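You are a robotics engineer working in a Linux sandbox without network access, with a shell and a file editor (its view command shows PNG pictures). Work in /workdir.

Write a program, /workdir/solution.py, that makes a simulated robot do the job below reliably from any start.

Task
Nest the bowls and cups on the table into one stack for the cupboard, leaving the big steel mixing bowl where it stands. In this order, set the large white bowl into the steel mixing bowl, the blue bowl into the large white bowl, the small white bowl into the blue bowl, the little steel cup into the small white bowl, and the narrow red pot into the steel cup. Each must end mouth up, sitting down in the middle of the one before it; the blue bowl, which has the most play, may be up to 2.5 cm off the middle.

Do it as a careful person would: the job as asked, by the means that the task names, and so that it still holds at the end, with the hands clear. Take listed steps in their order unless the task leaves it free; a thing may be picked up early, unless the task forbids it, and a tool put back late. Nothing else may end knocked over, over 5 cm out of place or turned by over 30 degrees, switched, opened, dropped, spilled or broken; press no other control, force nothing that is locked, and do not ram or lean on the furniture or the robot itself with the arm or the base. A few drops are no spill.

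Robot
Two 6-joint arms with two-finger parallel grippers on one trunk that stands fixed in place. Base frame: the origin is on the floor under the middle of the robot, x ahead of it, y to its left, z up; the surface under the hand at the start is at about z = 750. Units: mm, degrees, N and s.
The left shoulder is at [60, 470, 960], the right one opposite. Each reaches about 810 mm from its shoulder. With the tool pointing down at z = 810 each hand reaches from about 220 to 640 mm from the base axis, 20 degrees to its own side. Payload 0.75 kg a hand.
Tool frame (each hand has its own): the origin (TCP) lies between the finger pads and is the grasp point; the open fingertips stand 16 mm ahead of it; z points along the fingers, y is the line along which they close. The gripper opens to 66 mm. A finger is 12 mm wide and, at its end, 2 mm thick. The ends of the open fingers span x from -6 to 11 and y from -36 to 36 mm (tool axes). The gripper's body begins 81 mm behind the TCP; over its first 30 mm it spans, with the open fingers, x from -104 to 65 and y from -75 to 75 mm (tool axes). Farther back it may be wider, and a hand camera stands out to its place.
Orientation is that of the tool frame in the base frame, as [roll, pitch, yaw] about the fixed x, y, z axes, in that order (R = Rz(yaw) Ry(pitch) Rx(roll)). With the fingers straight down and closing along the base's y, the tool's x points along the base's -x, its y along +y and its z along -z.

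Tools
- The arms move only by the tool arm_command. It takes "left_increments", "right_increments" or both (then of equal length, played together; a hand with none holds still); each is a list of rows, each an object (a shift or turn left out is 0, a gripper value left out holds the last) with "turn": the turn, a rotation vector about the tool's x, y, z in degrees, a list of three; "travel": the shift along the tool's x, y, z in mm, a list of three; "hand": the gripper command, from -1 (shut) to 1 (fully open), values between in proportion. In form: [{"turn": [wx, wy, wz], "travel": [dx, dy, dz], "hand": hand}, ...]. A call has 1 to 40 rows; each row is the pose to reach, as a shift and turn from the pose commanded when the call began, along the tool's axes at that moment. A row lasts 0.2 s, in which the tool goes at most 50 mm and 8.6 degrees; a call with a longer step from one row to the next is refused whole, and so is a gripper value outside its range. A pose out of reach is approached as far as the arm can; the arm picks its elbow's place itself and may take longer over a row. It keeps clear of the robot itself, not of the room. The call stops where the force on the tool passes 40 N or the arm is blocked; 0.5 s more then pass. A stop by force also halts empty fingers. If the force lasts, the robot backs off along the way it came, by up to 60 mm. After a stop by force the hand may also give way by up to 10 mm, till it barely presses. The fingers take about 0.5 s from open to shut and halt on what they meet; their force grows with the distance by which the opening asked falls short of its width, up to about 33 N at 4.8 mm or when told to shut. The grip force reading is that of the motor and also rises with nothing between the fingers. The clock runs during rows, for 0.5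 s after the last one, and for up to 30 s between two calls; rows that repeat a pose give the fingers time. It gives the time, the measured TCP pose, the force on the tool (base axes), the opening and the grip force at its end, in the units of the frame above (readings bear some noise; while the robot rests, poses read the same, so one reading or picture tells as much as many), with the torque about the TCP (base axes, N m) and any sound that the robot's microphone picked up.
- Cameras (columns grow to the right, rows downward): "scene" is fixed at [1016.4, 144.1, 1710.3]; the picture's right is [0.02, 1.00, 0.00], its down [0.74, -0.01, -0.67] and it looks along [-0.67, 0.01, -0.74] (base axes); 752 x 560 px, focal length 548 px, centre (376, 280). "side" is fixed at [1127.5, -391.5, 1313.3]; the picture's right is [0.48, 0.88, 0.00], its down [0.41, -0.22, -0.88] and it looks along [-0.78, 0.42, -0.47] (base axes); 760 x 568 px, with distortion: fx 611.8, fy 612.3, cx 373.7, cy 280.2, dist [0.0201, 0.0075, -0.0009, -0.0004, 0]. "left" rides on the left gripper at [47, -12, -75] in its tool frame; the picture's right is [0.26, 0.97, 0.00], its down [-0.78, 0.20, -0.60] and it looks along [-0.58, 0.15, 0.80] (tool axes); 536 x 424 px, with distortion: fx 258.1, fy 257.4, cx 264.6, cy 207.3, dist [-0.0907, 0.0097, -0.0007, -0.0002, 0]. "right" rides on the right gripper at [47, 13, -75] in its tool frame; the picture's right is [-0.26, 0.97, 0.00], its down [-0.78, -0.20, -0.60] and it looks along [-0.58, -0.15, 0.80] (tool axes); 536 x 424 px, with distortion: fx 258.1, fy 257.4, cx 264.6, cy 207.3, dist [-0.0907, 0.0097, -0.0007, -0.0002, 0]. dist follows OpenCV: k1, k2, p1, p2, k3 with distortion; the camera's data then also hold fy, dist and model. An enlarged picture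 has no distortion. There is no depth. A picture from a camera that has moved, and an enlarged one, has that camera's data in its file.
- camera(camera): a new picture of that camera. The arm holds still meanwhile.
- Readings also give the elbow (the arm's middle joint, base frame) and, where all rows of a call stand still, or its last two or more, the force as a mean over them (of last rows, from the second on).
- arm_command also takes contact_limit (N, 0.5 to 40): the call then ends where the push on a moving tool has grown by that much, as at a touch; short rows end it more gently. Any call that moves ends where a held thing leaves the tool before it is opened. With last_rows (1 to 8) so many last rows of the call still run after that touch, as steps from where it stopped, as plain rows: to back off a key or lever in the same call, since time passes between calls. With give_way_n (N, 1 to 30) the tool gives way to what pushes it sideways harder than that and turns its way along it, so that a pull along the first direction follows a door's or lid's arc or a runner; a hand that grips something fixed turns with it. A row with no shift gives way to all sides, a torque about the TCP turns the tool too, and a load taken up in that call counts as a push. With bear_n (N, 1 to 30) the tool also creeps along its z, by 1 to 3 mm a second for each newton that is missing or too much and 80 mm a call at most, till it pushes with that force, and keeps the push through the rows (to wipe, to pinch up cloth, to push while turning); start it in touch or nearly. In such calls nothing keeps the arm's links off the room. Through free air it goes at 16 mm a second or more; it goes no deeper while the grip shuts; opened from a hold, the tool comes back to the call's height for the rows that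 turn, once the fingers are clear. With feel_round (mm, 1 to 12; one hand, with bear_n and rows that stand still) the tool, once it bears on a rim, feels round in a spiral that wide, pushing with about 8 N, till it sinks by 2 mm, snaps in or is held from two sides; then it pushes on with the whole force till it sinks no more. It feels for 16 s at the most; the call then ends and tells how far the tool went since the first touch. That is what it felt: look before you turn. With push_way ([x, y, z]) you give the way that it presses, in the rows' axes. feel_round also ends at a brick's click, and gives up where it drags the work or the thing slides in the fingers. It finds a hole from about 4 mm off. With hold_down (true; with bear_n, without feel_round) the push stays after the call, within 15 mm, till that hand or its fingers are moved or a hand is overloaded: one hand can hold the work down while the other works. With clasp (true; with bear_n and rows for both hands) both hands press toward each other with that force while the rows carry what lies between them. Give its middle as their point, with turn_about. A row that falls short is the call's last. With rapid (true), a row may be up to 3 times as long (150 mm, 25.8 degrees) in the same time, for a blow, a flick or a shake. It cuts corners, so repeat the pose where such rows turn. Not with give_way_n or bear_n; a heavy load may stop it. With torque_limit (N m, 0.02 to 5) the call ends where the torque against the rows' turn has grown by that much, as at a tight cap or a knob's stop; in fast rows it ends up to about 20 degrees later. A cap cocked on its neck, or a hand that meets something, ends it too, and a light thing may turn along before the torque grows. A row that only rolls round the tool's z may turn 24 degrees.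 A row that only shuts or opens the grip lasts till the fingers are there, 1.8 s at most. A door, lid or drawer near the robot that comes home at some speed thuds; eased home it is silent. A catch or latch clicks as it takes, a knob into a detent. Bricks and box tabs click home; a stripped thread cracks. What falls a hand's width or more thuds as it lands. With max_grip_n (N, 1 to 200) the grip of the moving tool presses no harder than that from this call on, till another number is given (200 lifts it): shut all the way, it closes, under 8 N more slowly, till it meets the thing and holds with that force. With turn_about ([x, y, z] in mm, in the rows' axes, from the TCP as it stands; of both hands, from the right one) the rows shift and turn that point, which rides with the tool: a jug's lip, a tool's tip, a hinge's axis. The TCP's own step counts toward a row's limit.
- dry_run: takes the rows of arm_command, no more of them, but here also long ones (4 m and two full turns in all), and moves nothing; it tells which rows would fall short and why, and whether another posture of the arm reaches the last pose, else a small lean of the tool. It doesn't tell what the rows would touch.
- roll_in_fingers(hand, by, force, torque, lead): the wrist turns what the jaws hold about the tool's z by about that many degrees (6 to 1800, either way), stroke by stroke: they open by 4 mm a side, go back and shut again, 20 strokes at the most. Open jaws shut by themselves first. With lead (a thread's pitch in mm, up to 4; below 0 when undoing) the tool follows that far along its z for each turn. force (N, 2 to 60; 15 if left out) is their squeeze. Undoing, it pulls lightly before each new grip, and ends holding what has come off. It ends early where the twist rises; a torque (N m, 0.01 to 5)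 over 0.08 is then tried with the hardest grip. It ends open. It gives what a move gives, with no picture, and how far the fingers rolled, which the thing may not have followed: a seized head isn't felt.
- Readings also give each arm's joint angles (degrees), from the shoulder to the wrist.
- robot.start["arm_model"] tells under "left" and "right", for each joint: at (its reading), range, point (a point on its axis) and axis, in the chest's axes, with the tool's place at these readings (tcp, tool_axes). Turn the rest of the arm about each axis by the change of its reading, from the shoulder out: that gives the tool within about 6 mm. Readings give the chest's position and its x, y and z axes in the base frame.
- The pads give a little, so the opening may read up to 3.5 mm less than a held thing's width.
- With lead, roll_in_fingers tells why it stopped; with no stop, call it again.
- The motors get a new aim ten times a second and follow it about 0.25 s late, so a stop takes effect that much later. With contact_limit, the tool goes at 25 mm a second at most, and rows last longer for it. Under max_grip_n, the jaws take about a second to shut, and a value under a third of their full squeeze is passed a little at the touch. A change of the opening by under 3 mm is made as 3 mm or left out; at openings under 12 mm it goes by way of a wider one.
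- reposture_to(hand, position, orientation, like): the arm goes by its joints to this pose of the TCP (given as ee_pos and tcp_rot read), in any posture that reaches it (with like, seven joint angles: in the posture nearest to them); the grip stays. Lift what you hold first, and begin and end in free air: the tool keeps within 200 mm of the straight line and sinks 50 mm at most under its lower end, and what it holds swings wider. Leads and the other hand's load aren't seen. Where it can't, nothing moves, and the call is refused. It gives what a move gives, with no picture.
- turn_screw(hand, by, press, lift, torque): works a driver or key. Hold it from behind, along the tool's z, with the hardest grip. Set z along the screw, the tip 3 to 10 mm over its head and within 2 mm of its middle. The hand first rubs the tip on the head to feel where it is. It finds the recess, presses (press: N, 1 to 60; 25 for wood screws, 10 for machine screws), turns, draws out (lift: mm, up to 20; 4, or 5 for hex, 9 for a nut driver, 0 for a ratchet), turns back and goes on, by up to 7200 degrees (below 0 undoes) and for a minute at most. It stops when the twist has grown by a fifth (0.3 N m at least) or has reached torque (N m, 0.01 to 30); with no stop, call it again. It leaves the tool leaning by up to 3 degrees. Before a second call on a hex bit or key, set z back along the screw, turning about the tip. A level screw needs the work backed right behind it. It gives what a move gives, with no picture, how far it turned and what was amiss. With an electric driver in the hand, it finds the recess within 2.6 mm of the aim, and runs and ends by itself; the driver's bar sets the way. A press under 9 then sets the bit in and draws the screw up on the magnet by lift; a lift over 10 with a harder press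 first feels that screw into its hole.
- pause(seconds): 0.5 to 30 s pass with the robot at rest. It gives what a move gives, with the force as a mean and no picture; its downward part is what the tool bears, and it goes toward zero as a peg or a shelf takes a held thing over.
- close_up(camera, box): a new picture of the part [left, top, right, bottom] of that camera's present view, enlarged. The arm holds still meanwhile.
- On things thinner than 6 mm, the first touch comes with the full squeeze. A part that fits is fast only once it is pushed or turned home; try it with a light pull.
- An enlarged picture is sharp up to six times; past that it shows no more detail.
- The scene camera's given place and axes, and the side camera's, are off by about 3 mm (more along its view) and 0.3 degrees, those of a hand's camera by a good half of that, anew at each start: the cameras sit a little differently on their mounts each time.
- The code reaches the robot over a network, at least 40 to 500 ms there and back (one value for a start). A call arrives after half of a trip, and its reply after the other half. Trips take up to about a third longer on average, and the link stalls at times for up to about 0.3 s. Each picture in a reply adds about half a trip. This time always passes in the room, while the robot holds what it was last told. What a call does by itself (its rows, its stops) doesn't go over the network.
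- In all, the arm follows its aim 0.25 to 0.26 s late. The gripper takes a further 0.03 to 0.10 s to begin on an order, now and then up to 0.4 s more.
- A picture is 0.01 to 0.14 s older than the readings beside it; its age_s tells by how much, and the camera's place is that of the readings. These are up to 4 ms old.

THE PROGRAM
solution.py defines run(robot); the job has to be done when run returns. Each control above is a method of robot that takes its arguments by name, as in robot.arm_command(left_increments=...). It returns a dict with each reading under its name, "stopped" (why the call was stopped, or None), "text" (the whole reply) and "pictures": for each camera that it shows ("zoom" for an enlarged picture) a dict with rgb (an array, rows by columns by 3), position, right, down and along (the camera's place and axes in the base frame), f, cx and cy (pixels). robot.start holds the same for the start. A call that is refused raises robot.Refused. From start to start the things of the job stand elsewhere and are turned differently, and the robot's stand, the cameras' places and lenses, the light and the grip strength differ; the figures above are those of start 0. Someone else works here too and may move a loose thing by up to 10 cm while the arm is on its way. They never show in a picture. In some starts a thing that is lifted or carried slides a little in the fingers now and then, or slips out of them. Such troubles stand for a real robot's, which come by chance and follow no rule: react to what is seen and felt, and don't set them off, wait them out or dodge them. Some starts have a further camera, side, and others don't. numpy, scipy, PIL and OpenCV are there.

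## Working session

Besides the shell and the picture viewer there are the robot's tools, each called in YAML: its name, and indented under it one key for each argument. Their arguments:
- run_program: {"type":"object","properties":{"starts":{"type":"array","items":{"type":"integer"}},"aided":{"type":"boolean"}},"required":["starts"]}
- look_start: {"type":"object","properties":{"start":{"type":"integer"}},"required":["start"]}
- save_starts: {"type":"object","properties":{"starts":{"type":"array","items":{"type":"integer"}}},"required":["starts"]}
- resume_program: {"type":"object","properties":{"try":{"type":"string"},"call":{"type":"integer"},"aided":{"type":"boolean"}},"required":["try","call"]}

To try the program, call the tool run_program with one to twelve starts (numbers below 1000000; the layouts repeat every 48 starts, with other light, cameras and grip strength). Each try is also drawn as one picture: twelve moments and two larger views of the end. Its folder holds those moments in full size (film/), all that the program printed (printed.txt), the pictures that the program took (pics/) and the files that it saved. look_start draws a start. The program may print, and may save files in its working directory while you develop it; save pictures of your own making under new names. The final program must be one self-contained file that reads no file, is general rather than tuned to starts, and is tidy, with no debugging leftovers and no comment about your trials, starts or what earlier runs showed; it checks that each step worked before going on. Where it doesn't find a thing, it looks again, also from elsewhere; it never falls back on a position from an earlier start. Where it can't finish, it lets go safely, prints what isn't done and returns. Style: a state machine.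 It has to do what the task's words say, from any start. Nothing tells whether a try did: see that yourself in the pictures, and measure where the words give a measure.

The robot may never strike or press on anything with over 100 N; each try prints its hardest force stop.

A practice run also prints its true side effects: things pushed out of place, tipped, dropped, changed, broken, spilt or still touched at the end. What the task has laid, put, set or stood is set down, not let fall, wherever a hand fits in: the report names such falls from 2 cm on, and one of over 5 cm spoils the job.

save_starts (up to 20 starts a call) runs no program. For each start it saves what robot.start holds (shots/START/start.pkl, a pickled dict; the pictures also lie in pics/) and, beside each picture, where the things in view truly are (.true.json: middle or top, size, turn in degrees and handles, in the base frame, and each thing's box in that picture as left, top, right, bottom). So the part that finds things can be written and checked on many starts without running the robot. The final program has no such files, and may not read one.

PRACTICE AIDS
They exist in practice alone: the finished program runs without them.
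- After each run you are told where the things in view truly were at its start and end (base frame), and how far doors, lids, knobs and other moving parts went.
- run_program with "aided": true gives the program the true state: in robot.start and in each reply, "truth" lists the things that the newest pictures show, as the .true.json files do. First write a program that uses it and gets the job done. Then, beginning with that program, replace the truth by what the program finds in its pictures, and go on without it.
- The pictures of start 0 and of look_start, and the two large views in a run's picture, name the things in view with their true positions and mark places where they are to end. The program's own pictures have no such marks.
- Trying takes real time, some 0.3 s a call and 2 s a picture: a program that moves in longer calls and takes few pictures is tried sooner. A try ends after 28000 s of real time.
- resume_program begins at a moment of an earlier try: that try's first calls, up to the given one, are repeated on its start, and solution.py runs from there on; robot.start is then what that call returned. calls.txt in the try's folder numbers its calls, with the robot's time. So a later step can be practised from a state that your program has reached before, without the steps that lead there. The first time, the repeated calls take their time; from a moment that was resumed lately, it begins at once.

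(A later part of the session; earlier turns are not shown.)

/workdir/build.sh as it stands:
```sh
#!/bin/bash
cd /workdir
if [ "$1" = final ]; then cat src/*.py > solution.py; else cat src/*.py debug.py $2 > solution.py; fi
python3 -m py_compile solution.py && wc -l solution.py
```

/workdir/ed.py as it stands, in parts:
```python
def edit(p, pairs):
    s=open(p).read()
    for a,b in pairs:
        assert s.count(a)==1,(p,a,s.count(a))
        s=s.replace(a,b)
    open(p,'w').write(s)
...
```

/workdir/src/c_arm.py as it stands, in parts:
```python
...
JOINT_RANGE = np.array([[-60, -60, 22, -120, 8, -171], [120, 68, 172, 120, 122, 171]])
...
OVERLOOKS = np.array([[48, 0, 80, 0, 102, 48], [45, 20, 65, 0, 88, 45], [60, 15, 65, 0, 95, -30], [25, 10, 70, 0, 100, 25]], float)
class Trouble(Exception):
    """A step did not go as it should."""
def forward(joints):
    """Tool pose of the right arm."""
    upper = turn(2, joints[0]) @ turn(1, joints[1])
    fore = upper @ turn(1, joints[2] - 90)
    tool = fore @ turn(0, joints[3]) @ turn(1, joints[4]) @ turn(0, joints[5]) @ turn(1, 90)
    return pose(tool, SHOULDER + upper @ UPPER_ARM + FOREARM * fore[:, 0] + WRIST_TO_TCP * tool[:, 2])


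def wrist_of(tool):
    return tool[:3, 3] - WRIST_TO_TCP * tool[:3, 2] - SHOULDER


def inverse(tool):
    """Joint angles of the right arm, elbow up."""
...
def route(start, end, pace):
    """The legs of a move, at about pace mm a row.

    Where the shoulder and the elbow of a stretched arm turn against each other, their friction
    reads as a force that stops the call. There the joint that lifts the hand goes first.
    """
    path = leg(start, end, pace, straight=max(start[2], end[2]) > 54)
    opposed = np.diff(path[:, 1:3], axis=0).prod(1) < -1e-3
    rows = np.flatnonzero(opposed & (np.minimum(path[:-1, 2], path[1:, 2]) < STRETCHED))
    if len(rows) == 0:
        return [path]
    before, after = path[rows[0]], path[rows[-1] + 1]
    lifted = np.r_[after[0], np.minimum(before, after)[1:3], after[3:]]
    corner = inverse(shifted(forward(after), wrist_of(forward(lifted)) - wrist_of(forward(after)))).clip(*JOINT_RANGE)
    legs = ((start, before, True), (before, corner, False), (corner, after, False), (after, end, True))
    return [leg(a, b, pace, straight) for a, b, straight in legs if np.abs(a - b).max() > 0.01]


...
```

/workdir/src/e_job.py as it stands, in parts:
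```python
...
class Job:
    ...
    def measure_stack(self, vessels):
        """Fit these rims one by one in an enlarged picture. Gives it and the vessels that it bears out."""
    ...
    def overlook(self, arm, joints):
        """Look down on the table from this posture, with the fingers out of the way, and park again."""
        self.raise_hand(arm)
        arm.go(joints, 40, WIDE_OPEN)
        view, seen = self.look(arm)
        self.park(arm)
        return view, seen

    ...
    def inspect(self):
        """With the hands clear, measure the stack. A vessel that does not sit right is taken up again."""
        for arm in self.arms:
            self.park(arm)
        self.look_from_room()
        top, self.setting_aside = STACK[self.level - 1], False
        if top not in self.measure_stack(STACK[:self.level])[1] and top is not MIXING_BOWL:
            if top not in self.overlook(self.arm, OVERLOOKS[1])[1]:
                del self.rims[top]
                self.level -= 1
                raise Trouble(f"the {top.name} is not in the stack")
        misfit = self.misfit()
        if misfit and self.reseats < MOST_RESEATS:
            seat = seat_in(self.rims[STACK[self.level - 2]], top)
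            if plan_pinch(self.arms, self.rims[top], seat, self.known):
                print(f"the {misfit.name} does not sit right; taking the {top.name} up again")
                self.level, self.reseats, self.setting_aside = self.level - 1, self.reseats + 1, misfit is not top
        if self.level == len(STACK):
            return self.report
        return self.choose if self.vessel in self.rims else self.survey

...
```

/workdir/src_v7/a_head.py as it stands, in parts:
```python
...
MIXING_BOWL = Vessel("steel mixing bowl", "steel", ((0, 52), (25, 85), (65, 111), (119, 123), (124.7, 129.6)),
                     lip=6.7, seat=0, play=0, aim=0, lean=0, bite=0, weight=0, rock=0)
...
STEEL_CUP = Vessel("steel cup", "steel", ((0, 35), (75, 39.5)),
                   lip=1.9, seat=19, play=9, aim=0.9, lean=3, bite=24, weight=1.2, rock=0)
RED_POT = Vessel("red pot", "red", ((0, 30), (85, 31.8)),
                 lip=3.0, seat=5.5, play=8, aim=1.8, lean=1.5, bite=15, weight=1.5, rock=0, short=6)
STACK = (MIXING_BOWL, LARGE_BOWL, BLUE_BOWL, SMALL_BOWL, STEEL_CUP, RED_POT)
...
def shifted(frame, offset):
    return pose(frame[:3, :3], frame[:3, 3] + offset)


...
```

```bash
cd /workdir && cp -r src src_v8 && python3 - <<'EOF'
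from ed import edit
edit('src/c_arm.py', [
("""    before, after = path[rows[0]], path[rows[-1] + 1]
    lifted = np.r_[after[0], np.minimum(before, after)[1:3], after[3:]]
    corner = inverse(shifted(forward(after), wrist_of(forward(lifted)) - wrist_of(forward(after)))).clip(*JOINT_RANGE)
""",
"""    before, after = path[rows[0]], path[rows[-1] + 1]
    lifted = np.minimum(before, after)[1:3]
    nearest = min(path[rows[0]:rows[-1] + 2], key=lambda joints: np.linalg.norm((joints[1:3] - lifted) * [2, 1]))
    tool, wrist = forward(nearest), wrist_of(forward(np.r_[nearest[0], lifted, nearest[3:]]))
    corner = inverse(shifted(tool, wrist - wrist_of(tool))).clip(*JOINT_RANGE)
""")])
edit('src/e_job.py', [
("""        if top not in self.measure_stack(STACK[:self.level])[1] and top is not MIXING_BOWL:
            if top not in self.overlook(self.arm, OVERLOOKS[1])[1]:
                del self.rims[top]
                self.level -= 1
                raise Trouble(f"the {top.name} is not in the stack")
""",
"""        plain = [vessel for vessel in STACK[:self.level] if (vessel, top) != (STEEL_CUP, RED_POT)]    # the pot hides the cup's rim
        if top not in self.measure_stack(plain)[1] and top is not MIXING_BOWL:
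            if top not in self.overlook(self.arm, OVERLOOKS[1])[1]:
                del self.rims[top]
                self.level -= 1
                raise Trouble(f"the {top.name} is not in the stack")
"""),
("""                self.level, self.reseats, self.setting_aside = self.level - 1, self.reseats + 1, misfit is not top
""",
"""                self.level, self.reseats = self.level - 1, self.reseats + 1
                self.setting_aside = misfit is not top or top is RED_POT    # the pot leans only with the cup
""")])
edit('src/a_head.py', [("seat=5.5, play=8,", "seat=5.5, play=12,")])
EOF
cat src/b_vision.py; cat debug.py; cat t_cuptilt.py t_end.py
```

```text
# --------------------------------------------------------------------- vision

# Sections of a finger, and of what bears it, in the tool frame: z, least x, most x, thickness.
FINGER = ((16, -5, 7, 2), (-10, -12, 13, 15), (-30, -19, 19, 22), (-42, -22, 24, 32), (-58, -28, 27, 30))
FINGERTIPS = np.array([0.0, 0.0, FINGER[0][0]])
CARRIAGE = (-72, -28, 24, 45)
CUP_FLOOR = (71.0, 32.0)    # depth under the rim, and radius
LYING_MERIT = 0.26          # that it takes to believe in a vessel on its side


def ramp(value, low, high):
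    return np.clip((value - low) / (high - low), 0, 1)


def camera_pose(picture):
    axes = np.column_stack([picture["right"], picture["down"], picture["along"]])
    return pose(Rotation.from_matrix(axes).as_matrix(), picture["position"])


class View:
    """A picture with its camera, and the colour and edge maps made from it."""

    def __init__(self, picture):
        self.frame = camera_pose(picture)
        self.focal = np.array([picture["f"], picture.get("fy", picture["f"])])
        self.middle = np.array([picture["cx"], picture["cy"]]) - 0.5
        self.dist = picture.get("dist", np.zeros(5))
        self.rgb = cv2.GaussianBlur(np.asarray(picture["rgb"], np.float32), (0, 0), 0.7)
        self.size = np.array(self.rgb.shape[1::-1])
        self.clear = np.pad(np.ones(self.size[::-1] - 6, np.uint8), 3)
        red, green, blue = cv2.split(self.rgb)
        least, most = self.rgb.min(2), self.rgb.max(2)
        saturation = (most - least) / (most + 10)
        wood = np.clip(np.percentile(saturation[::4, ::4], 75), 0.45, 0.75)    # steel mirrors it, but paler
        # How well a pixel matches a colour, and a shade in which a rim of that colour stands out.
        self.match = {
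            "steel": ramp(saturation, 0.88 * wood, 0.62 * wood),
            "white": ramp(saturation, 0.42, 0.25) * ramp(least, 70, 120),
            "blue": ramp((blue - red) / (most + 10), 0.02, 0.2),
            "red": ramp((red - green) / (most + 10), 0.25, 0.45)
            * ramp((green - blue) / (most - least + 5), 0.32, 0.2),
        }
        self.shade = {"steel": least, "white": least, "blue": blue - 0.8 * red,
                      "red": red - 1.6 * green + 0.6 * blue, "light": self.rgb.mean(2)}
        self._slopes = {}

    @property
    def eye(self):
        return self.frame[:3, 3]

    def project(self, points):
        local = (points - self.eye) @ self.frame[:3, :3]
        depth = np.maximum(local[..., 2], 0.5 * np.hypot(local[..., 0], local[..., 1]) + 1e-6)
        x, y = local[..., 0] / depth, local[..., 1] / depth
        k1, k2, p1, p2, k3 = self.dist
        r2 = x * x + y * y
        gain = 1 + r2 * (k1 + r2 * (k2 + r2 * k3)) + 2 * (p1 * y + p2 * x)
        return np.stack([x * gain + p2 * r2, y * gain + p1 * r2], -1) * self.focal + self.middle

    def along_sight(self, rim, rise):
        """The rim that lies this much higher and shows at the same place."""
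        sight = rim.centre - self.eye
        return replace(rim, centre=rim.centre + sight * rise / sight[2])

    def mask_fingers(self, tool, gap):
        for side in (1, -1):
            sections = [self.project(apply(tool, [(x, side * (gap / 2 + y), z)
                                                  for x in (least, most) for y in (0, thickness)]))
                        for z, least, most, thickness in (*FINGER, CARRIAGE)]
            for pair in zip(sections, sections[1:]):
                hull = cv2.convexHull(np.vstack(pair).astype(np.int32))
                cv2.fillConvexPoly(self.clear, hull, 0)
                cv2.polylines(self.clear, [hull], True, 0, 16)

    def mask_limb(self, points, width):
        thickness = width * self.focal[0] / np.linalg.norm(points - self.eye, axis=1).min()
        cv2.polylines(self.clear, [self.project(points).astype(np.int32)], False, 0, int(thickness))

    def at(self, image, pixels):
        index = np.clip(np.rint(pixels).astype(int), 0, self.size - 1)
        return image[index[..., 1], index[..., 0]]

    def sees(self, points, obstacles):
        sight = self.eye - points
        over_shelf = points[..., 0] + sight[..., 0] * np.maximum(SHELF_TOP_Z - points[..., 2], 0) / np.maximum(sight[..., 2], 1)
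        seen = (self.at(self.clear, self.project(points)) > 0) & (over_shelf > SHELF_EDGE_X)
        for rim in obstacles:
            seen &= ~rim.hides(self.eye, points)
        return seen

    def slope(self, shade, spread=0):
        """Gradient of a shade; with a spread, levelled to about unit size and smeared."""
        if (shade, spread) not in self._slopes:
            slope = np.dstack([cv2.Sobel(self.shade[shade], -1, *way, scale=1 / 8) for way in ((1, 0), (0, 1))])
            if spread:
                slope /= np.linalg.norm(slope, axis=2, keepdims=True) + 6
                slope = cv2.GaussianBlur(slope, (0, 0), spread) * np.float32(np.hypot(1, 0.7 * spread))
            self._slopes[shade, spread] = slope
        return self._slopes[shade, spread]


@dataclass
class Contour:
    """Visible points of one edge of a rim, with normals that point off the rim's top."""
    shade: str
    colour: str
    worth: float
    points: np.ndarray
    pixels: np.ndarray
    normals: np.ndarray
    share: float


def contours(view, rim, obstacles, count=96):
    """The outer and the inner edge of a rim and, in the steel cup, the edge of its bright floor."""
    vessel, spokes = rim.vessel, rim.spokes(count)
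    others = [other for other in obstacles if other.vessel is not vessel]
    circles = [(0, vessel.radius, 1, vessel.colour, 1.0),
               (0, vessel.radius - vessel.lip, -1, "light", 1.0 if vessel.narrow else 0.3)]
    if vessel is STEEL_CUP:
        circles.append((*CUP_FLOOR, 1, "light", 0.9))
    edges = []
    for depth, radius, way, shade, worth in circles:
        points = rim.centre - depth * rim.axis + radius * spokes
        pixels = view.project(points)
        along = view.project(points + np.cross(rim.axis, spokes)) - pixels
        normals = unit(along[:, ::-1] * [1, -1])
        across = ((view.project(points + spokes) - pixels) * normals).sum(1, keepdims=True)
        normals *= way * np.sign(across)
        if depth:
            sight = view.eye - points
            at_mouth = points + sight * depth / (sight @ rim.axis)[:, None]
            seen = view.sees(points, others) & (rim.cylindrical(at_mouth)[1] < vessel.radius - 5)
        else:
            seen = view.sees(points, others) & view.sees(points + 1.5 * way * spokes, others)
            # Blur pushes the two edges of a rim apart where it is thinner than three pixels.
            pixels = pixels + normals * 0.25 * np.maximum(3 - vessel.lip * np.abs(across), 0)
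        edges.append(Contour(shade, vessel.colour, worth, points[seen], pixels[seen], normals[seen], seen.mean()))
    return edges


def edge_candidates(view, edge, reach, keep=4):
    """Offsets along the normals, and weights, of the likeliest edges near a contour."""
    steps = np.arange(-reach - 1, reach + 2)
    probes = (edge.pixels[:, None] + steps[:, None] * edge.normals[:, None]).astype(np.float32)
    slope = cv2.remap(view.slope(edge.shade), probes, None, cv2.INTER_LINEAR)
    fall = -(slope * edge.normals[:, None]).sum(2)
    square = ramp(fall / (np.linalg.norm(slope, axis=2) + 1e-3), 0.8, 0.96)
    colour = np.maximum(*(view.at(view.match[edge.colour], probes - back * edge.normals[:, None]) for back in (1, 3)))
    strength = np.maximum(fall - 1, 0)
    weight = strength / (strength + 5) * square * (0.25 + 0.75 * colour) * view.at(view.clear, probes)
    before, here, after = fall[:, :-2], fall[:, 1:-1], fall[:, 2:]
    weight = weight[:, 1:-1] * ((here >= before) & (here > after))
    offset = steps[1:-1] + np.clip(0.5 * (after - before) / np.maximum(2 * here - before - after, 1e-3), -1, 1)
    best = np.argsort(-weight, axis=1)[:, :keep]
    return np.take_along_axis(offset, best, 1), np.take_along_axis(weight, best, 1)


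def pixel_flow(view, points, pivot):
    """How the points' pixels move with a small [shift, turn] about the pivot."""
    nudges = [np.broadcast_to(axis, points.shape) for axis in np.eye(3)]
    nudges += [np.radians(np.cross(axis, points - pivot)) for axis in np.eye(3)]
    return np.moveaxis(view.project(points + 0.1 * np.array(nudges)) - view.project(points), 0, -1) * 10


def support(view, rim, obstacles):
    """The share of a rim that is in view, and how well the picture's edges bear it out."""
    edges = [edge for edge in contours(view, rim, obstacles) if edge.worth == 1 and len(edge.points) > 3]
    scores = [0.0]
    for edge in edges:
        offset, weight = edge_candidates(view, edge, 4)
        slack = 1.2 + 0.4 * view.focal[0] / np.linalg.norm(edge.points - view.eye, axis=1, keepdims=True)
        scores.append(float(np.mean((ramp(weight, 0.05, 0.35) * (np.abs(offset) < slack)).max(1))))
    return (edges[0].share if edges else 0.0), max(scores)


def best_guesses(view, edges, flows, spread, keep=40):
    """Of many random motions (in standard deviations), those that lay the contours on edges."""
    random = np.random.default_rng(0)
    guesses = random.normal(size=(2500, flows[0].shape[2])) * random.uniform(0.2, 1.4, (2500, 1))
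    score = -0.25 * (guesses ** 2).sum(1)
    for edge, flow in zip(edges, flows):
        if edge.worth == 1:
            pixels = edge.pixels[::2] + np.moveaxis(flow[::2] @ guesses.T, 2, 0)
            fall = -(view.at(view.slope(edge.shade, spread), pixels) * edge.normals[::2]).sum(2)
            score += (np.clip(fall, 0, 0.8) * view.at(view.clear, pixels)).sum(1)
    return np.vstack([np.zeros(guesses.shape[1]), guesses[np.argsort(-score)[:keep]]])


def fit_rims(view, rims, obstacles, pivot, doubt):
    """The [shift, turn] about the pivot that lays the rims on the picture's edges, and its covariance.

    The columns of doubt are the motions by which they may be off, one standard deviation each.
    """
    estimate, stiffness = np.zeros(doubt.shape[1]), np.eye(doubt.shape[1])
    for stage, widths in enumerate(((5, 4, 3, 2.5, 2, 1.5, 1.5), (2.5, 2, 1.5, 1.2), (1.2, 1.0, 1.0))):
        motion = twist(doubt @ estimate, pivot)
        placed = [rim.moved(motion) for rim in rims]
        edges = [edge for rim in placed for edge in contours(view, rim, placed + obstacles) if len(edge.points) > 3]
        if not edges:
            break
        flows = [pixel_flow(view, edge.points, apply(motion, pivot)) @ doubt for edge in edges]
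        jacobian = np.vstack([np.einsum("ni,nip->np", edge.normals, flow) for edge, flow in zip(edges, flows)])
        trials, reach = estimate[None], 6
        if stage == 0:
            reach = int(np.clip(3 * np.median(np.linalg.norm(jacobian, axis=1)), 6, 45))
            trials = best_guesses(view, edges, flows, 4 if reach > 15 else 2)
        found = [edge_candidates(view, edge, reach, keep=6) for edge in edges]
        offset = np.vstack([pair[0] for pair in found])
        weight = np.vstack([pair[1] for pair in found])
        worth = np.concatenate([np.full(len(edge.points), edge.worth) for edge in edges])
        for width in np.minimum(widths, reach / 3):
            miss = offset - ((trials - estimate) @ jacobian.T)[..., None]
            pull = weight * np.exp(-0.5 * (miss / width) ** 2)
            total = pull.sum(2)
            trust = 0.5 * worth * total / (total + 0.25) / width ** 2
            weighted = trust[:, None] * jacobian.T
            push = weighted @ ((pull * miss).sum(2) / (total + 1e-9))[..., None] - trials[..., None]
            normal = weighted @ jacobian + np.eye(len(estimate))
            trials = trials + np.linalg.solve(normal, push)[..., 0]
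        best = np.argmax(np.log1p(pull.max(2) / 0.25) @ worth - (trials ** 2).sum(1))
        estimate, stiffness = trials[best], normal[best]
    return doubt @ estimate, doubt @ np.linalg.solve(stiffness, doubt.T)


def refit(view, rim, obstacles, doubt, pivot=None):
    """One rim, fitted by itself; doubt is a matrix as for fit_rims, or its diagonal."""
    doubt = np.diag(doubt) if np.ndim(doubt) == 1 else doubt
    others = [other for other in obstacles if other.vessel is not rim.vessel]
    pivot = rim.centre if pivot is None else pivot
    return rim.moved(twist(fit_rims(view, [rim], others, pivot, doubt)[0], pivot))


def refit_from_afar(view, rim, obstacles, pivot, spread, tilt):
    """One rim (None if the picture doesn't bear it out), and by how much its size makes it seem higher.

    A far camera tells little of depth, so the pivot keeps its height.
    """
    others = [other for other in obstacles if other.vessel is not rim.vessel]
    rise, best = 0.0, 0.0
    for _ in range(2):
        motion = fit_rims(view, [rim], others, pivot, np.diag([spread, spread, 5, tilt, tilt, 0]))[0]
        found = rim.moved(twist(motion, pivot))
        share, borne = support(view, found, others)
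        if share > 0.25 and borne > max(0.6, best + 0.04):
            rim, pivot, rise, best = found, pivot + motion[:3], rise + motion[2], borne
        else:
            tilt *= 3
    return (view.along_sight(rim, -rise) if best else None), rise


def disc(rim, rings=(0.4, 0.8)):
    """Points on rings, at these shares of the rim's radius from its middle."""
    return np.vstack([share * rim.vessel.radius * rim.spokes(int(14 * share)) for share in rings])


def filling(view, rim, centres, obstacles, rings=(0.4, 0.8)):
    """For the rim put at each of the centres, how much of its mouth shows its colour."""
    points = centres[..., None, :] + disc(rim, rings)
    seen = view.sees(points, obstacles)
    match = view.at(view.match[rim.vessel.colour], view.project(points))
    return (match * seen).sum(-1) / np.maximum(seen.sum(-1), 5)


def free_centres(rim, others, span, step):
    """A grid of places within span (x, y) of the rim, save those that other vessels take up."""
    xs, ys = np.meshgrid(*(np.arange(-reach, reach + 1, step) for reach in span))
    centres = rim.centre + np.column_stack([xs.ravel(), ys.ravel(), np.zeros(xs.size)])
    for other in others:
        if abs(other.foot[2] - rim.foot[2]) < 3:
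            room = 0.75 * (other.vessel.radius + rim.vessel.radius)
            centres = centres[np.linalg.norm((centres - other.centre)[:, :2], axis=1) > room]
    return centres


def search(view, rim, obstacles, span, shunned=()):
    """Look for an upright vessel within span (x, y) of a rim, but not at the shunned rims. Gives the best place and its merit."""
    vessel = rim.vessel
    others = [other for other in obstacles if other.vessel is not vessel]
    step = max(3.0, vessel.radius / 14)
    centres = free_centres(rim, [*others, *shunned], span, step)
    centres = centres[filling(view, rim, centres, []) > 0.35]
    spokes = rim.spokes(24)
    points = centres[:, None] + vessel.radius * spokes
    seen = view.sees(points, others)
    pixels = view.project(points)
    normals = unit(view.project(points + spokes) - pixels)
    spread = int(np.clip(0.6 * step * view.focal[0] / np.linalg.norm(rim.centre - view.eye), 1, 4))
    fall = -(view.at(view.slope(vessel.colour, spread), pixels) * normals).sum(2)
    if vessel is STEEL_CUP:
        inner = view.project(points - vessel.lip * spokes) - normals
        fall = np.maximum(fall, (view.at(view.slope("light", spread), inner) * normals).sum(2))
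    score = (np.clip(fall, 0, 0.6) * seen).sum(1) / (seen.sum(1) + 6)
    best, merit = None, 0.0
    for _ in range(5):
        if not np.any(score > 0.1):
            break
        centre = centres[np.argmax(score)]
        score[np.linalg.norm(centres - centre, axis=1) < 0.4 * vessel.radius] = 0
        found = refit(view, replace(rim, centre=centre), others, [step, step, 1, 0, 0, 0])
        share, borne = support(view, found, others)
        value = borne * ramp(share, 0.1, 0.5) * ramp(filling(view, found, found.centre, others), 0.2, 0.7)
        if value > merit:
            best, merit = found, float(value)
    return best, merit


def unchanged(view, earlier, rim, places, others):
    """How much of this rim's mouth, put at each of the places, is seen to look as it did in the camera's earlier picture."""
    points = places[:, None] + disc(rim)
    alike = view.at(np.abs(view.rgb - earlier.rgb).max(2) < 18, view.project(points))
    return (alike & view.sees(points, others)).mean(1)


def patchiness(view, rim, places, others):
    """How clearly the picture shows, at each of the places, a patch of the colour and size of this rim's vessel."""
    round_it = np.hypot(1, rim.vessel.height / rim.vessel.radius / 2) * np.array([1.1, 1.35])
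    inside, outside = (filling(view, rim, places, others, rings) for rings in ((0.3, 0.6, 0.9), round_it))
    return np.maximum(inside - outside, 0)


def lying(vessel, place, heading, tilt):
    """The rim of a vessel that rests on the table at this tilt."""
    axis = turn(2, heading) @ turn(1, tilt) @ UP
    return Rim(vessel, np.r_[(place + vessel.height / 2 * axis)[:2], TABLE_Z + vessel.rim_height(tilt)], axis)


def lying_contours(view, rim, others):
    """Shades, points and normals of the edges of a vessel on its side: its silhouette, and the ends of its bright wall."""
    vessel, spokes = rim.vessel, rim.spokes(36)
    hull = rim.surface[cv2.convexHull(view.project(rim.surface).astype(np.float32), returnPoints=False).ravel()]
    outline = np.vstack([np.linspace(start, end, int(np.linalg.norm(end - start) / 11) + 1, endpoint=False)
                         for start, end in zip(hull, np.roll(hull, -1, axis=0))])
    loops = [("blue" if vessel.colour == "steel" else vessel.colour, outline, outline - rim.middle, True)]
    if vessel.narrow:
        loops += [("steel", rim.foot + level * rim.axis + radius * spokes, (level - 1) * rim.axis,
                   spokes @ unit(view.eye - rim.middle) > 0.3) for level, radius in vessel.outline]
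    edges = []
    for shade, points, outward, facing in loops:
        pixels, seen = view.project(points), view.sees(points, others) & facing
        normals = unit((np.roll(pixels, -1, axis=0) - np.roll(pixels, 1, axis=0))[:, ::-1] * [1, -1])
        normals *= np.sign(((view.project(points + unit(outward)) - pixels) * normals).sum(1, keepdims=True))
        edges.append((shade, points[seen], normals[seen]))
    return edges


def search_lying(views, guesses, others, span):
    """The guessed rim, shifted by up to span, that lies best on the edges of all these views, and its merit."""
    shifts = free_centres(guesses[0], [], (span, span), span / 8) - guesses[0].centre
    fits = []
    for rim in guesses:
        falls = np.hstack([-(view.at(view.slope(shade, 3), view.project(points + shifts[:, None])) * normals).sum(2)
                           for view in views for shade, points, normals in lying_contours(view, rim, others)])
        merits = np.clip(falls, 0, 0.7).sum(1) / (falls.shape[1] + 20)
        fits.append((replace(rim, centre=rim.centre + shifts[np.argmax(merits)]), merits.max()))
    return max(fits, key=lambda fit: fit[1])


def hollowness(view, rim, others):
    """Over 0 where the picture shows the red pot's bright lip at this rim, under 0 where it shows its plain foot there."""
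    spokes = rim.spokes(36)
    seen = view.sees(rim.centre + rim.vessel.radius * spokes, others)
    if seen.mean() < 0.6 or rim.axis @ unit(view.eye - rim.centre) < 0.25:
        return 0.0
    across = rim.centre + (rim.vessel.radius + np.arange(-13, 11))[:, None] * spokes[seen, None]
    redness = cv2.remap(view.rgb, view.project(across).astype(np.float32), None, cv2.INTER_LINEAR) @ [1, -1, 0]
    ridges = (redness[:, 4:-4] - np.maximum(redness[:, :-8], redness[:, 8:])).max(1)
    return np.percentile(ridges, 70) / max(np.percentile(redness, 90), 1) - 0.046


def search_fallen(views, vessel, place, others):
    """The rim of a vessel that lies or leans about this place, or None."""
    flat = 90 - vessel.lean
    guesses = [lying(vessel, place, heading, tilt) for heading in range(0, 360, 15) for tilt in np.linspace(20, flat, 5)]
    rim = search_lying(views, guesses, others, 32)[0]
    guesses = [lying(vessel, rim.middle, rim.heading + spin, flat if rim.tilt > 80 else rim.tilt + lean)
               for spin in range(-9, 10, 3) for lean in (-8, -4, 0, 4, 8)]
    rim, merit = search_lying(views, guesses, others, 10)
    if vessel is RED_POT:    # it tapers too little for its outline to tell its ends apart
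        ends = [rim, lying(vessel, rim.middle, rim.heading + 180, rim.tilt)][:2 if rim.tilt > 80 else 1]
        rim = max(ends, key=lambda end: sum(hollowness(view, end, others) for view in views))
    return rim if merit > LYING_MERIT else None


# ======================= development only =======================
import pickle as _pk, time as _time
np.set_printoptions(precision=1, suppress=True, linewidth=250)
_N = dict(zip(STACK, ['steel mixing bowl', 'serving bowl', 'fruit bowl', 'cereal bowl', 'dosing cup', 'spoon pot']))
_F = dict(zip(STACK, ['mixing bowl', 'serving bowl', 'fruit bowl', 'bowl', 'grinder cup', None]))
_out = open('dbg.txt', 'w'); _print = print
def _say(*a):
    import re
    _print(re.sub(r'\[ ', '[', re.sub(r' +', ' ', ' '.join(str(x) for x in a))), file=_out, flush=True)
def print(*a):
    _print(str(a[0])[:110]); _say('!!', *a)
class _Log:
    def __init__(s, robot):
        s.r = robot; s.start = robot.start; s.Refused = robot.Refused; s.f = open('log.pkl', 'wb'); s.tag = ''; s.n = 0; s.clock = 0; s.T = {}; s.fresh = {}
        s.dump('start', {}, robot.start)
    def dump(s, n, k, o):
        s.fresh = {(t['name'], 'centre' in t): t for t in o.get('truth', [])}; s.T.update(s.fresh); s.clock = o.get('clock', s.clock)
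        if 'left_contact_force' in o: s.F = {h: round(np.linalg.norm(o[h + '_contact_force'])) for h in HANDS}
        o = dict(o); o['pictures'] = {c: dict(p, rgb=cv2.imencode('.jpg', p['rgb'], [cv2.IMWRITE_JPEG_QUALITY, 97, cv2.IMWRITE_JPEG_SAMPLING_FACTOR, cv2.IMWRITE_JPEG_SAMPLING_FACTOR_444])[1]) for c, p in o['pictures'].items()}
        _pk.dump((n, s.tag, k, o), s.f); s.f.flush()
        extra = [l for l in o['text'].split('\n') if not l.startswith(('clock', 'left_', 'right_', 'chest', 'taken', 'stops so far')) and 'joints allow' not in l and 'of its own' not in l]
        if extra: _say('   TEXT', s.n, n, extra)
    def __getattr__(s, n):
        def call(**k):
            o = getattr(s.r, n)(**k); s.n += 1; s.dump(n, k, o); return o
        return call
def _cmp(log, rim, T=None):
    T = T or log.fresh
    t = T.get((_N[rim.vessel], True))
    mid = rim.centre - rim.axis * rim.vessel.height / 2
    txt = f'mid {mid} ax {np.degrees(rim.axis[:2])}'
    if t:
        txt += f" err {mid - t['centre']} T.tilt {t['tilt']}"
        f = T.get((_F[rim.vessel], False))
        if f and t['tilt']: txt += f" {np.degrees(unit(np.array(t['centre']) - f['top'])[:2]).round()}"
    return txt
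def _draw(view, rims, name):
    im = np.ascontiguousarray(view.rgb[:, :, ::-1].clip(0, 255).astype(np.uint8))
    for r in rims:
        for e in contours(view, r, rims)[:1]:
            for u in e.pixels: cv2.circle(im, (int(u[0] * 16), int(u[1] * 16)), 14, (0, 255, 0), -1, cv2.LINE_AA, 4)
    cv2.imwrite(name, im)
def _patch():
    look = Job.look
    def look2(s, arm, *a, **k):
        before = arm.errors.copy(); t = _time.process_time()
        _pk.dump(('state', s.robot.tag, dict(hand=arm.hand, level=s.level, rims=[(STACK.index(r.vessel), r.centre, r.axis) for r in s.known], held=arm.held and (STACK.index(arm.held.vessel), arm.held.centre, arm.held.axis), errors=before, cov=arm.covariance.copy(), gap=arm.gap, looked=arm.looked_from), {'pictures': {}}), s.robot.f)
        view, seen = look(s, arm, *a, **k)
        rims = s.known + ([arm.held.moved(arm.tool)] if arm.held else [])
        su = ' '.join(f'{STACK.index(r.vessel)}:{a:.1f}/{b:.2f}' for r in rims for a, b in [support(view, r, rims)] if a > 0.05)
        _say(f' {s.robot.n} look', arm.hand[0], 'corr', motion_between(arm.true_pose(arm.joints, before), arm.tool), su, f'{_time.process_time() - t:.1f}s')
        if arm.held: _say('      held', arm.held.centre, np.degrees(arm.held.axis[:2]), 'gap', arm.gap, _cmp(s.robot, rims[-1]))
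        _draw(view, rims, f'v{s.robot.n:03d}_{s.robot.tag}.jpg')
        return view, seen
    Job.look = look2
    lc = Job.look_closely
    def lc2(s, *a, **k):
        s.closeup = lc(s, *a, **k); return s.closeup
    Job.look_closely = lc2
    watch = Job.watch_load
    def watch2(s, *a, **k):
        n = s.robot.n
        try: watch(s, *a, **k)
        finally:
            if s.robot.n > n + 1 and hasattr(s, 'closeup'):
                rims = s.known + s.carried; _draw(s.closeup, rims, f'v{s.robot.n:03d}_afar.jpg')
                _say(f' {s.robot.n} afar', '%.1f/%.2f' % support(s.closeup, s.arm.load, rims), _cmp(s.robot, s.arm.load))
    Job.watch_load = watch2
    go = Arm.go
    def go2(s, goal, *a, **k):
        try:
            go(s, goal, *a, **k)
        finally: _say(f' {s.robot.n} go', s.hand[0], s.tool[:3, 3].round(), s.joints.round(), 'miss', motion_between(s.as_read(goal), s.as_read(s.joints)), 'F', s.robot.F[s.hand])
    Arm.go = go2
    def spy(name, show):
        f = globals()[name]
        def g(*a, **k):
            t = _time.process_time(); r = f(*a, **k)
            if r or name != 'plan_tipping': _say('     ', name, show(r), f'{_time.process_time() - t:.1f}s')
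            return r
        globals()[name] = g
    spy('plan_dragging', lambda r: r and f'{r[0].hand} {motion_between(r[1][2], r[1][-1])}')
    spy('search_lying', lambda r: r[0] and f'{r[0].middle} h {r[0].heading:.0f} tilt {r[0].tilt:.0f} {r[1]:.2f}')
    spy('plan_tipping', lambda r: r and f'{r[0].hand} z {r[1][0][:3, 2] * 100} x {r[1][0][:3, 0] * 100}')
    import functools
    def wrap(name):
        f = getattr(Job, name)
        @functools.wraps(f)
        def g(s):
            s.robot.tag = name; _say(f'== {name} {s.vessel.name} call {s.robot.n} t={s.robot.clock}')
            r = f(s)
            if name == 'choose' and s.pinch: _say('   pinch', s.arm.hand, s.pinch.swing, s.pinch.bite, s.pinch.outward)
            if name == 'seek':
                t = s.robot.T.get((_N[s.vessel], True)); f2 = s.robot.T.get((_F[s.vessel], False)); d = f2 and np.array(t['centre']) - f2['top']
                _say('   SEEK', r.__name__, r.__name__ == 'stand_up' and (s.fallen.middle, round(s.fallen.heading), round(s.fallen.tilt)), 'true', t['centre'], t['tilt'], f2 and round(np.degrees(np.arctan2(d[1], d[0]))))
            if name == 'carry': _say('   setting', round(s.setting.cost), s.setting.rock, s.setting.short)
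            if name == 'inspect':
                v = s.closeup; rims = [s.rims[x] for x in STACK if x in s.rims and np.hypot(*(s.rims[x].centre - s.rims[STACK[0]].centre)[:2]) < 120]
                _draw(v, rims, f'v{s.robot.n:03d}_inspect.jpg')
                for x in rims:
                    t = s.robot.T.get((_N[x.vessel], True))
                    _say('   STACK', x.vessel.name[:9], '%.1f/%.2f' % support(v, x, rims), _cmp(s.robot, x, s.robot.T), t and t['centre'])
            return r
        setattr(Job, name, g)
    names = list(Job.__dict__); names = names[names.index('prepare'):names.index('give_up') + 1]
    for name in names: wrap(name)
_patch()
def run(robot):
    Job(_Log(robot)).run()
from util import *
import sys
for run in sys.argv[1:]:
    T={}; seq=[]
    for name,tag,k,o in readlog(run):
        F={t['name']:t for t in o.get('truth',[]) if 'centre' in t}; T.update(F)
        G={t['name']:t for t in o.get('truth',[]) if 'top' in t}
        c=F.get('dosing cup'); p=T.get('spoon pot')
        if c and 825<c['centre'][2]<840 and np.hypot(*(np.array(c['centre'])-T[NAMES[0]]['centre'])[:2])<30:
            g=G.get('grinder cup'); 
            s=f"{tag[:3]}{int(p['centre'][2])}:{c['tilt']}"
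            if not seq or seq[-1][3:]!=s[3:]: seq.append(s)
            d=g and (np.array(c['centre'])-g['top'])[:2]
    print(run[5:],' '.join(seq),d,'pot',(np.array(p['centre'])-T['dosing cup']['centre'])[:2],p['tilt'])
from util import *
import sys,re
for run in sys.argv[1:]:
    T={}; T0=None
    for name,tag,k,o in readlog(run):
        T.update({t['name']:t for t in o.get('truth',[]) if 'centre' in t})
        if T0 is None: T0=dict(T)
    c=[np.array(T[n]['centre']) for n in NAMES]
    print(run[5:], 'mix moved %.0f'%np.linalg.norm(c[0]-T0[NAMES[0]]['centre']), 'off', [round(np.hypot(*(b-a)[:2])) for a,b in zip(c,c[1:])], 'tilt',[T[n]['tilt'] for n in NAMES[1:]], 'dz',[int(x[2]-z) for x,z in zip(c[1:],(812,801,810,832,843))])
```

```bash
cd /workdir && ./build.sh && cat t_plan.py && time python3 t_plan.py 0 26 41 45
```

```text
1787 solution.py
from dev import *
import time
class R: pass
off=np.array([float(x) for x in os.environ.get('OFF','0,0').split(',')]+[0])
for i in map(int,sys.argv[1:]):
    s,T=load(i); r=R(); r.start=s; arms=[Arm(r,h) for h in HANDS]; rims=true_rims(T); rims[0]=replace(rims[0],centre=rims[0].centre+off); t=time.time(); out=f'{i} {rims[0].centre[:2]}\n'
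    for k in range(1,6):
        seat=seat_in(rims[k-1],STACK[k]); p=plan_pinch(arms,rims[k],seat,rims); oth=rims[:k]+rims[k+1:]
        if not p: out+=f'   {k} NONE\n'
        else:
            tool=p.tool(rims[k]); 
            w=p.wall(rims[k]); droop=rims[k].moved(twist(np.r_[0,0,0,(3 if k<4 else -2)*np.cross(p.outward,UP)],tool[:3,3]))
            S=next((x for x in setting_options(p.arm,tool,droop.moved(np.linalg.inv(tool)),seat,oth) if can_travel(p.arm,tool,x.tool)),None)
            out+=f'   {k} {p.arm.hand[0]} sw{p.swing} b{p.bite} {p.arm.joints_for(tool).astype(int)} cl{np.round(clearance(tool,oth,30))} -> '+(f'{p.arm.joints_for(S.tool).astype(int)} cl{np.round(clearance(S.tool,oth,13))} rock{S.rock:.1f} sh{S.short} c{S.cost:.0f}\n' if S else 'NO SETTING\n')
        rims[k]=seat
    import re; print(re.sub(' +',' ',out),round(time.time()-t,1),end=' | ')
0 [480. -50.]
 1 l sw0 b35 [ 29 18 108 0 40 -90] cl[ 90. 121.] -> [ 50 47 53 0 71 -93] cl[57. 9.] rock7.2 sh0 c8
 2 r sw0 b25 [ 21 18 117 0 30 -88] cl[55. 78.] -> [ 45 41 68 0 66 -88] cl[42. 11.] rock12.0 sh0 c12
 3 r sw0 b22 [ 70 48 61 2 57 -100] cl[39. 96.] -> [ 44 38 72 0 61 -93] cl[44. 8.] rock7.5 sh0 c9
 4 r sw18 b24 [ 63 14 125 -28 32 -93] cl[30. 86.] -> [ 50 44 60 -18 72 -92] cl[39. 12.] rock0.0 sh0 c2
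 5 r sw24 b15 [ 32 12 125 0 66 2] cl[ 66. 168.] -> [ 52 45 55 -24 77 -92] cl[55. 17.] rock0.0 sh6 c3
 10.5 | 26 [580. 0.]
 1 l sw18 b35 [ 18 28 93 -14 38 -109] cl[ 77. 119.] -> [ 43 53 43 -14 69 -108] cl[50. 7.] rock7.2 sh0 c21
 2 r sw30 b25 [ 24 33 98 -41 26 -88] cl[ 49. 125.] -> [ 42 62 32 -15 59 -151] cl[9. 9.] rock18.0 sh0 c102
 3 l sw24 b16 [ 52 37 85 -14 80 0] cl[31. 96.] -> [ 41 59 35 -11 63 -133] cl[25. 5.] rock7.5 sh0 c57
 4 l sw30 b24 [ 54 37 88 -21 27 -138] cl[30. 29.] -> [ 41 61 31 -10 58 -156] cl[13. 10.] rock0.0 sh0 c76
 5 r sw36 b15 [43 35 89 0 90 3] cl[ 76. 167.] -> [ 42 54 41 -11 49 -160] cl[28. 14.] rock0.0 sh6 c15
 11.8 | 41 [430. 0.]
 1 l sw0 b35 [ 25 8 124 1 34 -95] cl[90. 81.] -> [ 51 31 81 0 59 -92] cl[57. 9.] rock7.2 sh0 c8
 2 r sw0 b25 [ 29 15 123 0 28 -91] cl[55. 92.] -> [ 51 41 66 0 67 -92] cl[42. 11.] rock12.0 sh0 c12
 3 l sw0 b22 [ 37 1 145 20 27 -160] cl[ 40. 169.] -> [ 52 39 70 0 62 -87] cl[44. 8.] rock7.5 sh0 c9
 4 r sw0 b24 [ 65 26 101 3 50 -146] cl[22. 52.] -> [ 52 47 52 0 78 -85] cl[63. 14.] rock0.0 sh0 c0
 5 r sw24 b15 [ 28 4 137 27 52 48] cl[ 28. 175.] -> [ 59 48 49 -24 82 -89] cl[55. 17.] rock0.0 sh6 c3
 11.1 | 45 [530. 0.]
 1 l sw0 b35 [ 23 22 103 0 42 -86] cl[ 90. 126.] -> [ 45 46 55 0 70 -88] cl[57. 9.] rock7.2 sh0 c7
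 2 r sw18 b25 [ 19 28 103 -3 26 -135] cl[ 52. 134.] -> [ 44 56 39 -11 69 -136] cl[28. 10.] rock15.0 sh0 c31
 3 l sw0 b22 [ 52 9 133 -1 25 -86] cl[ 31. 169.] -> [ 45 55 40 0 75 -86] cl[41. 6.] rock6.2 sh0 c27
 4 l sw24 b24 [ 65 42 75 -11 39 -146] cl[32. 37.] -> [ 45 53 45 -12 60 -146] cl[26. 11.] rock0.0 sh0 c12
 5 r sw30 b15 [43 30 96 0 82 3] cl[ 56. 137.] -> [ 48 49 49 -20 58 -136] cl[42. 15.] rock0.0 sh6 c7
 8.0 | 
real	0m41.874s
user	0m41.968s
sys	0m0.076s
```

run_program:
  starts: [45,26,41,37,43,3]
  aided: true

```text
start 45: the program ran to its end; ended at 461 s after 200 calls; force stops 0; side effects: none; picture: runs/037_start45/film.png
truly, at the start (base frame, mm): serving bowl middle [570.0, 260.0, 808.0], turned -90.0 degrees; mixing bowl top [530.0, 0.0, 754.0], turned -90.0 degrees; fruit bowl middle [550.0, -250.0, 786.0], turned -90.0 degrees; serving bowl top [570.0, 260.0, 761.0], turned -90.0 degrees; cereal bowl middle [301.0, 163.0, 785.0], turned -100.0 degrees; fruit bowl top [550.0, -250.0, 761.0], turned -90.0 degrees; dosing cup middle [307.0, -84.0, 788.0], turned 49.0 degrees; bowl top [301.0, 163.0, 761.0], turned -100.0 degrees; spoon pot middle [327.0, -259.0, 793.0], turned 26.0 degrees; grinder cup top [307.0, -84.0, 754.0], turned 49.0 degrees; steel mixing bowl middle [530.0, 0.0, 812.0], turned -90.0 degrees
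truly, at the end (base frame, mm): serving bowl middle [532.0, 0.0, 812.0], turned -98.0 degrees; fruit bowl middle [537.0, 0.0, 801.0], turned -84.0 degrees; cereal bowl middle [534.0, 1.0, 810.0], turned 140.0 degrees; dosing cup middle [534.0, 1.0, 832.0], turned 81.0 degrees; spoon pot middle [535.0, 2.0, 844.0], turned -149.0 degrees
lift: stopped in row 11 (left hand): the held thing left the tool; the commanded pose is now the measured one
approach: the red pot is not where it was
Done: all five are nested in the steel mixing bowl

start 26: the program ran to its end; ended at 347 s after 186 calls; force stops 0; side effects: none; picture: runs/037_start26/film.png
truly, at the start (base frame, mm): serving bowl middle [620.0, 260.0, 808.0], turned -90.0 degrees; mixing bowl top [580.0, 0.0, 754.0], turned -90.0 degrees; fruit bowl middle [600.0, -250.0, 786.0], turned -90.0 degrees; serving bowl top [620.0, 260.0, 761.0], turned -90.0 degrees; cereal bowl middle [400.0, 210.0, 785.0], turned -90.0 degrees; fruit bowl top [600.0, -250.0, 761.0], turned -90.0 degrees; dosing cup middle [398.0, -4.0, 788.0], turned -3.0 degrees; bowl top [400.0, 210.0, 761.0], turned -90.0 degrees; spoon pot middle [331.0, -252.0, 793.0], turned -36.0 degrees; grinder cup top [398.0, -4.0, 754.0], turned -3.0 degrees; steel mixing bowl middle [580.0, 0.0, 812.0], turned -90.0 degrees
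truly, at the end (base frame, mm): serving bowl middle [583.0, -5.0, 812.0], turned -113.0 degrees; fruit bowl middle [586.0, -8.0, 801.0], turned -60.0 degrees; cereal bowl middle [587.0, -7.0, 810.0], turned 148.0 degrees; dosing cup middle [587.0, -8.0, 832.0], turned -14.0 degrees; spoon pot middle [589.0, -8.0, 843.0], turned 130.0 degrees; grinder cup top [589.0, -3.0, 799.0], turned -14.0 degrees
carry: the steel cup cannot be set in as it is held
lower: the stack or the load has shifted
Done: all five are nested in the steel mixing bowl

start 41: the program ran to its end; ended at 270 s after 149 calls; force stops 0; side effects: none; picture: runs/037_start41/film.png
truly, at the start (base frame, mm): serving bowl middle [470.0, 260.0, 808.0], turned -90.0 degrees; mixing bowl top [430.0, 0.0, 754.0], turned -90.0 degrees; fruit bowl middle [450.0, -250.0, 786.0], turned -90.0 degrees; serving bowl top [470.0, 260.0, 761.0], turned -90.0 degrees; cereal bowl middle [243.0, 228.0, 785.0], turned -179.0 degrees; fruit bowl top [450.0, -250.0, 761.0], turned -90.0 degrees; dosing cup middle [215.0, -43.0, 788.0], turned 162.0 degrees; bowl top [243.0, 228.0, 761.0], turned -179.0 degrees; spoon pot middle [211.0, -314.0, 793.0], turned -91.0 degrees; grinder cup top [215.0, -43.0, 754.0], turned 162.0 degrees; steel mixing bowl middle [430.0, 0.0, 812.0], turned -90.0 degrees
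truly, at the end (base frame, mm): serving bowl middle [430.0, -1.0, 812.0], turned -107.0 degrees; mixing bowl top [430.0, 0.0, 754.0], turned -90.0 degrees; fruit bowl middle [429.0, -6.0, 801.0], turned -72.0 degrees; serving bowl top [430.0, -1.0, 765.0], turned -107.0 degrees; cereal bowl middle [431.0, -3.0, 810.0], turned 37.0 degrees; fruit bowl top [429.0, -6.0, 776.0], turned -72.0 degrees; dosing cup middle [430.0, -4.0, 832.0], turned -41.0 degrees; bowl top [431.0, -3.0, 787.0], turned 37.0 degrees; spoon pot middle [431.0, -3.0, 844.0], turned 98.0 degrees; grinder cup top [433.0, -1.0, 798.0], turned -41.0 degrees
Done: all five are nested in the steel mixing bowl

start 37: the program ran to its end; ended at 317 s after 148 calls; force stops 0; side effects: none; picture: runs/037_start37/film.png
truly, at the start (base frame, mm): serving bowl middle [520.0, 310.0, 808.0], turned -90.0 degrees; mixing bowl top [480.0, 50.0, 754.0], turned -90.0 degrees; fruit bowl middle [500.0, -200.0, 786.0], turned -90.0 degrees; serving bowl top [520.0, 310.0, 761.0], turned -90.0 degrees; cereal bowl middle [300.0, 260.0, 785.0], turned -90.0 degrees; fruit bowl top [500.0, -200.0, 761.0], turned -90.0 degrees; dosing cup middle [251.0, 105.0, 788.0], turned -149.0 degrees; bowl top [300.0, 260.0, 761.0], turned -90.0 degrees; spoon pot middle [233.0, -243.0, 793.0], turned 154.0 degrees; grinder cup top [251.0, 105.0, 754.0], turned -149.0 degrees; steel mixing bowl middle [480.0, 50.0, 812.0], turned -90.0 degrees
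truly, at the end (base frame, mm): serving bowl middle [480.0, 50.0, 812.0], turned -101.0 degrees; fruit bowl middle [485.0, 52.0, 801.0], turned -87.0 degrees; cereal bowl middle [483.0, 53.0, 810.0], turned -65.0 degrees; fruit bowl top [485.0, 52.0, 776.0], turned -87.0 degrees; dosing cup middle [483.0, 53.0, 832.0], turned -112.0 degrees; bowl top [483.0, 53.0, 787.0], turned -65.0 degrees; spoon pot middle [484.0, 54.0, 843.0], turned -40.0 degrees; grinder cup top [485.0, 55.0, 798.0], turned -112.0 degrees
Done: all five are nested in the steel mixing bowl

start 43: the program ran to its end; ended at 307 s after 153 calls; force stops 0; side effects: none; picture: runs/037_start43/film.png
truly, at the start (base frame, mm): serving bowl middle [520.0, 310.0, 808.0], turned -90.0 degrees; mixing bowl top [480.0, 50.0, 754.0], turned -90.0 degrees; fruit bowl middle [500.0, -200.0, 786.0], turned -90.0 degrees; serving bowl top [520.0, 310.0, 761.0], turned -90.0 degrees; cereal bowl middle [254.0, 267.0, 785.0], turned -2.0 degrees; fruit bowl top [500.0, -200.0, 761.0], turned -90.0 degrees; dosing cup middle [284.0, 51.0, 788.0], turned -127.0 degrees; bowl top [254.0, 267.0, 761.0], turned -2.0 degrees; spoon pot middle [248.0, -208.0, 793.0], turned 34.0 degrees; grinder cup top [284.0, 51.0, 754.0], turned -127.0 degrees; steel mixing bowl middle [480.0, 50.0, 812.0], turned -90.0 degrees
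truly, at the end (base frame, mm): serving bowl middle [482.0, 46.0, 812.0], turned -103.0 degrees; mixing bowl top [480.0, 50.0, 754.0], turned -90.0 degrees; fruit bowl middle [488.0, 43.0, 801.0], turned -81.0 degrees; serving bowl top [482.0, 46.0, 765.0], turned -103.0 degrees; cereal bowl middle [490.0, 44.0, 810.0], turned 43.0 degrees; fruit bowl top [488.0, 43.0, 776.0], turned -81.0 degrees; dosing cup middle [490.0, 44.0, 832.0], turned -87.0 degrees; bowl top [490.0, 44.0, 787.0], turned 43.0 degrees; spoon pot middle [491.0, 46.0, 843.0], turned -171.0 degrees; grinder cup top [491.0, 46.0, 798.0], turned -87.0 degrees
Done: all five are nested in the steel mixing bowl

start 3: the program ran to its end; ended at 271 s after 148 calls; force stops 0; side effects: none; picture: runs/037_start3/film.png
truly, at the start (base frame, mm): serving bowl middle [570.0, 260.0, 808.0], turned -90.0 degrees; mixing bowl top [530.0, 0.0, 754.0], turned -90.0 degrees; fruit bowl middle [550.0, -250.0, 786.0], turned -90.0 degrees; serving bowl top [570.0, 260.0, 761.0], turned -90.0 degrees; cereal bowl middle [297.0, 240.0, 785.0], turned -94.0 degrees; fruit bowl top [550.0, -250.0, 761.0], turned -90.0 degrees; dosing cup middle [292.0, 23.0, 788.0], turned 32.0 degrees; bowl top [297.0, 240.0, 761.0], turned -94.0 degrees; spoon pot middle [294.0, -284.0, 793.0], turned 28.0 degrees; grinder cup top [292.0, 23.0, 754.0], turned 32.0 degrees; steel mixing bowl middle [530.0, 0.0, 812.0], turned -90.0 degrees
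truly, at the end (base frame, mm): serving bowl middle [529.0, -3.0, 812.0], turned -100.0 degrees; fruit bowl middle [534.0, -13.0, 801.0], turned -67.0 degrees; cereal bowl middle [535.0, -11.0, 810.0], turned 127.0 degrees; dosing cup middle [535.0, -11.0, 832.0], turned -9.0 degrees; bowl top [535.0, -11.0, 787.0], turned 127.0 degrees; spoon pot middle [536.0, -12.0, 844.0], turned 159.0 degrees; grinder cup top [535.0, -10.0, 798.0], turned -9.0 degrees
Done: all five are nested in the steel mixing bowl
```

```bash
cd /workdir && python3 t_cuptilt.py runs/037_*; python3 t_end.py runs/037_*
```

```text
037_start26 low793:1 rel793:3 gri794:3 lif946:3 car962:3 car943:3 low942:3 low930:3 low851:3 low854:9 low856:9 low846:9 low851:9 rel843:9 [-2. -5.] pot [2. 0.] 6
037_start3 low793:0 rel793:1 lif945:1 car946:1 low945:1 low932:1 low853:1 rel843:1 rel844:2 [ 0. -1.] pot [ 1. -1.] 2
037_start37 low793:1 gri794:1 lif945:1 car987:1 car940:1 low931:1 low856:2 low845:1 low850:4 rel843:4 [-2. -2.] pot [1. 1.] 0
037_start41 low793:0 rel793:1 rel793:2 gri794:2 lif946:2 car947:2 car949:2 low933:2 low860:6 low851:7 rel846:6 rel844:6 [-3. -3.] pot [1. 1.] 3
037_start43 low793:1 lif944:1 lif945:1 car948:1 low929:1 low853:1 low853:2 rel844:2 rel844:3 rel843:3 [-1. -2.] pot [1. 2.] 0
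037_start45 low793:3 low793:1 low793:2 low793:1 rel793:3 rel793:2 gri794:2 lif941:2 lif942:2 car991:2 car947:2 low930:2 low931:2 low853:2 low844:2 low850:3 low849:2 low850:2 low853:3 low854:3 rel844:3 None pot [1. 1.] 0
037_start26 mix moved 1 off [4, 4, 1, 1, 2] tilt [0, 0, 0, 9, 6] dz [0, 0, 0, 0, 0]
037_start3 mix moved 0 off [3, 11, 2, 0, 1] tilt [0, 0, 0, 2, 2] dz [0, 0, 0, 0, 1]
037_start37 mix moved 0 off [0, 5, 2, 0, 1] tilt [0, 0, 0, 4, 0] dz [0, 0, 0, 0, 0]
037_start41 mix moved 0 off [1, 5, 4, 1, 1] tilt [0, 0, 0, 6, 3] dz [0, 0, 0, 0, 1]
037_start43 mix moved 0 off [4, 7, 2, 0, 2] tilt [0, 0, 0, 3, 0] dz [0, 0, 0, 0, 0]
037_start45 mix moved 0 off [2, 5, 3, 0, 1] tilt [0, 0, 0, 3, 0] dz [0, 0, 0, 0, 1]
```

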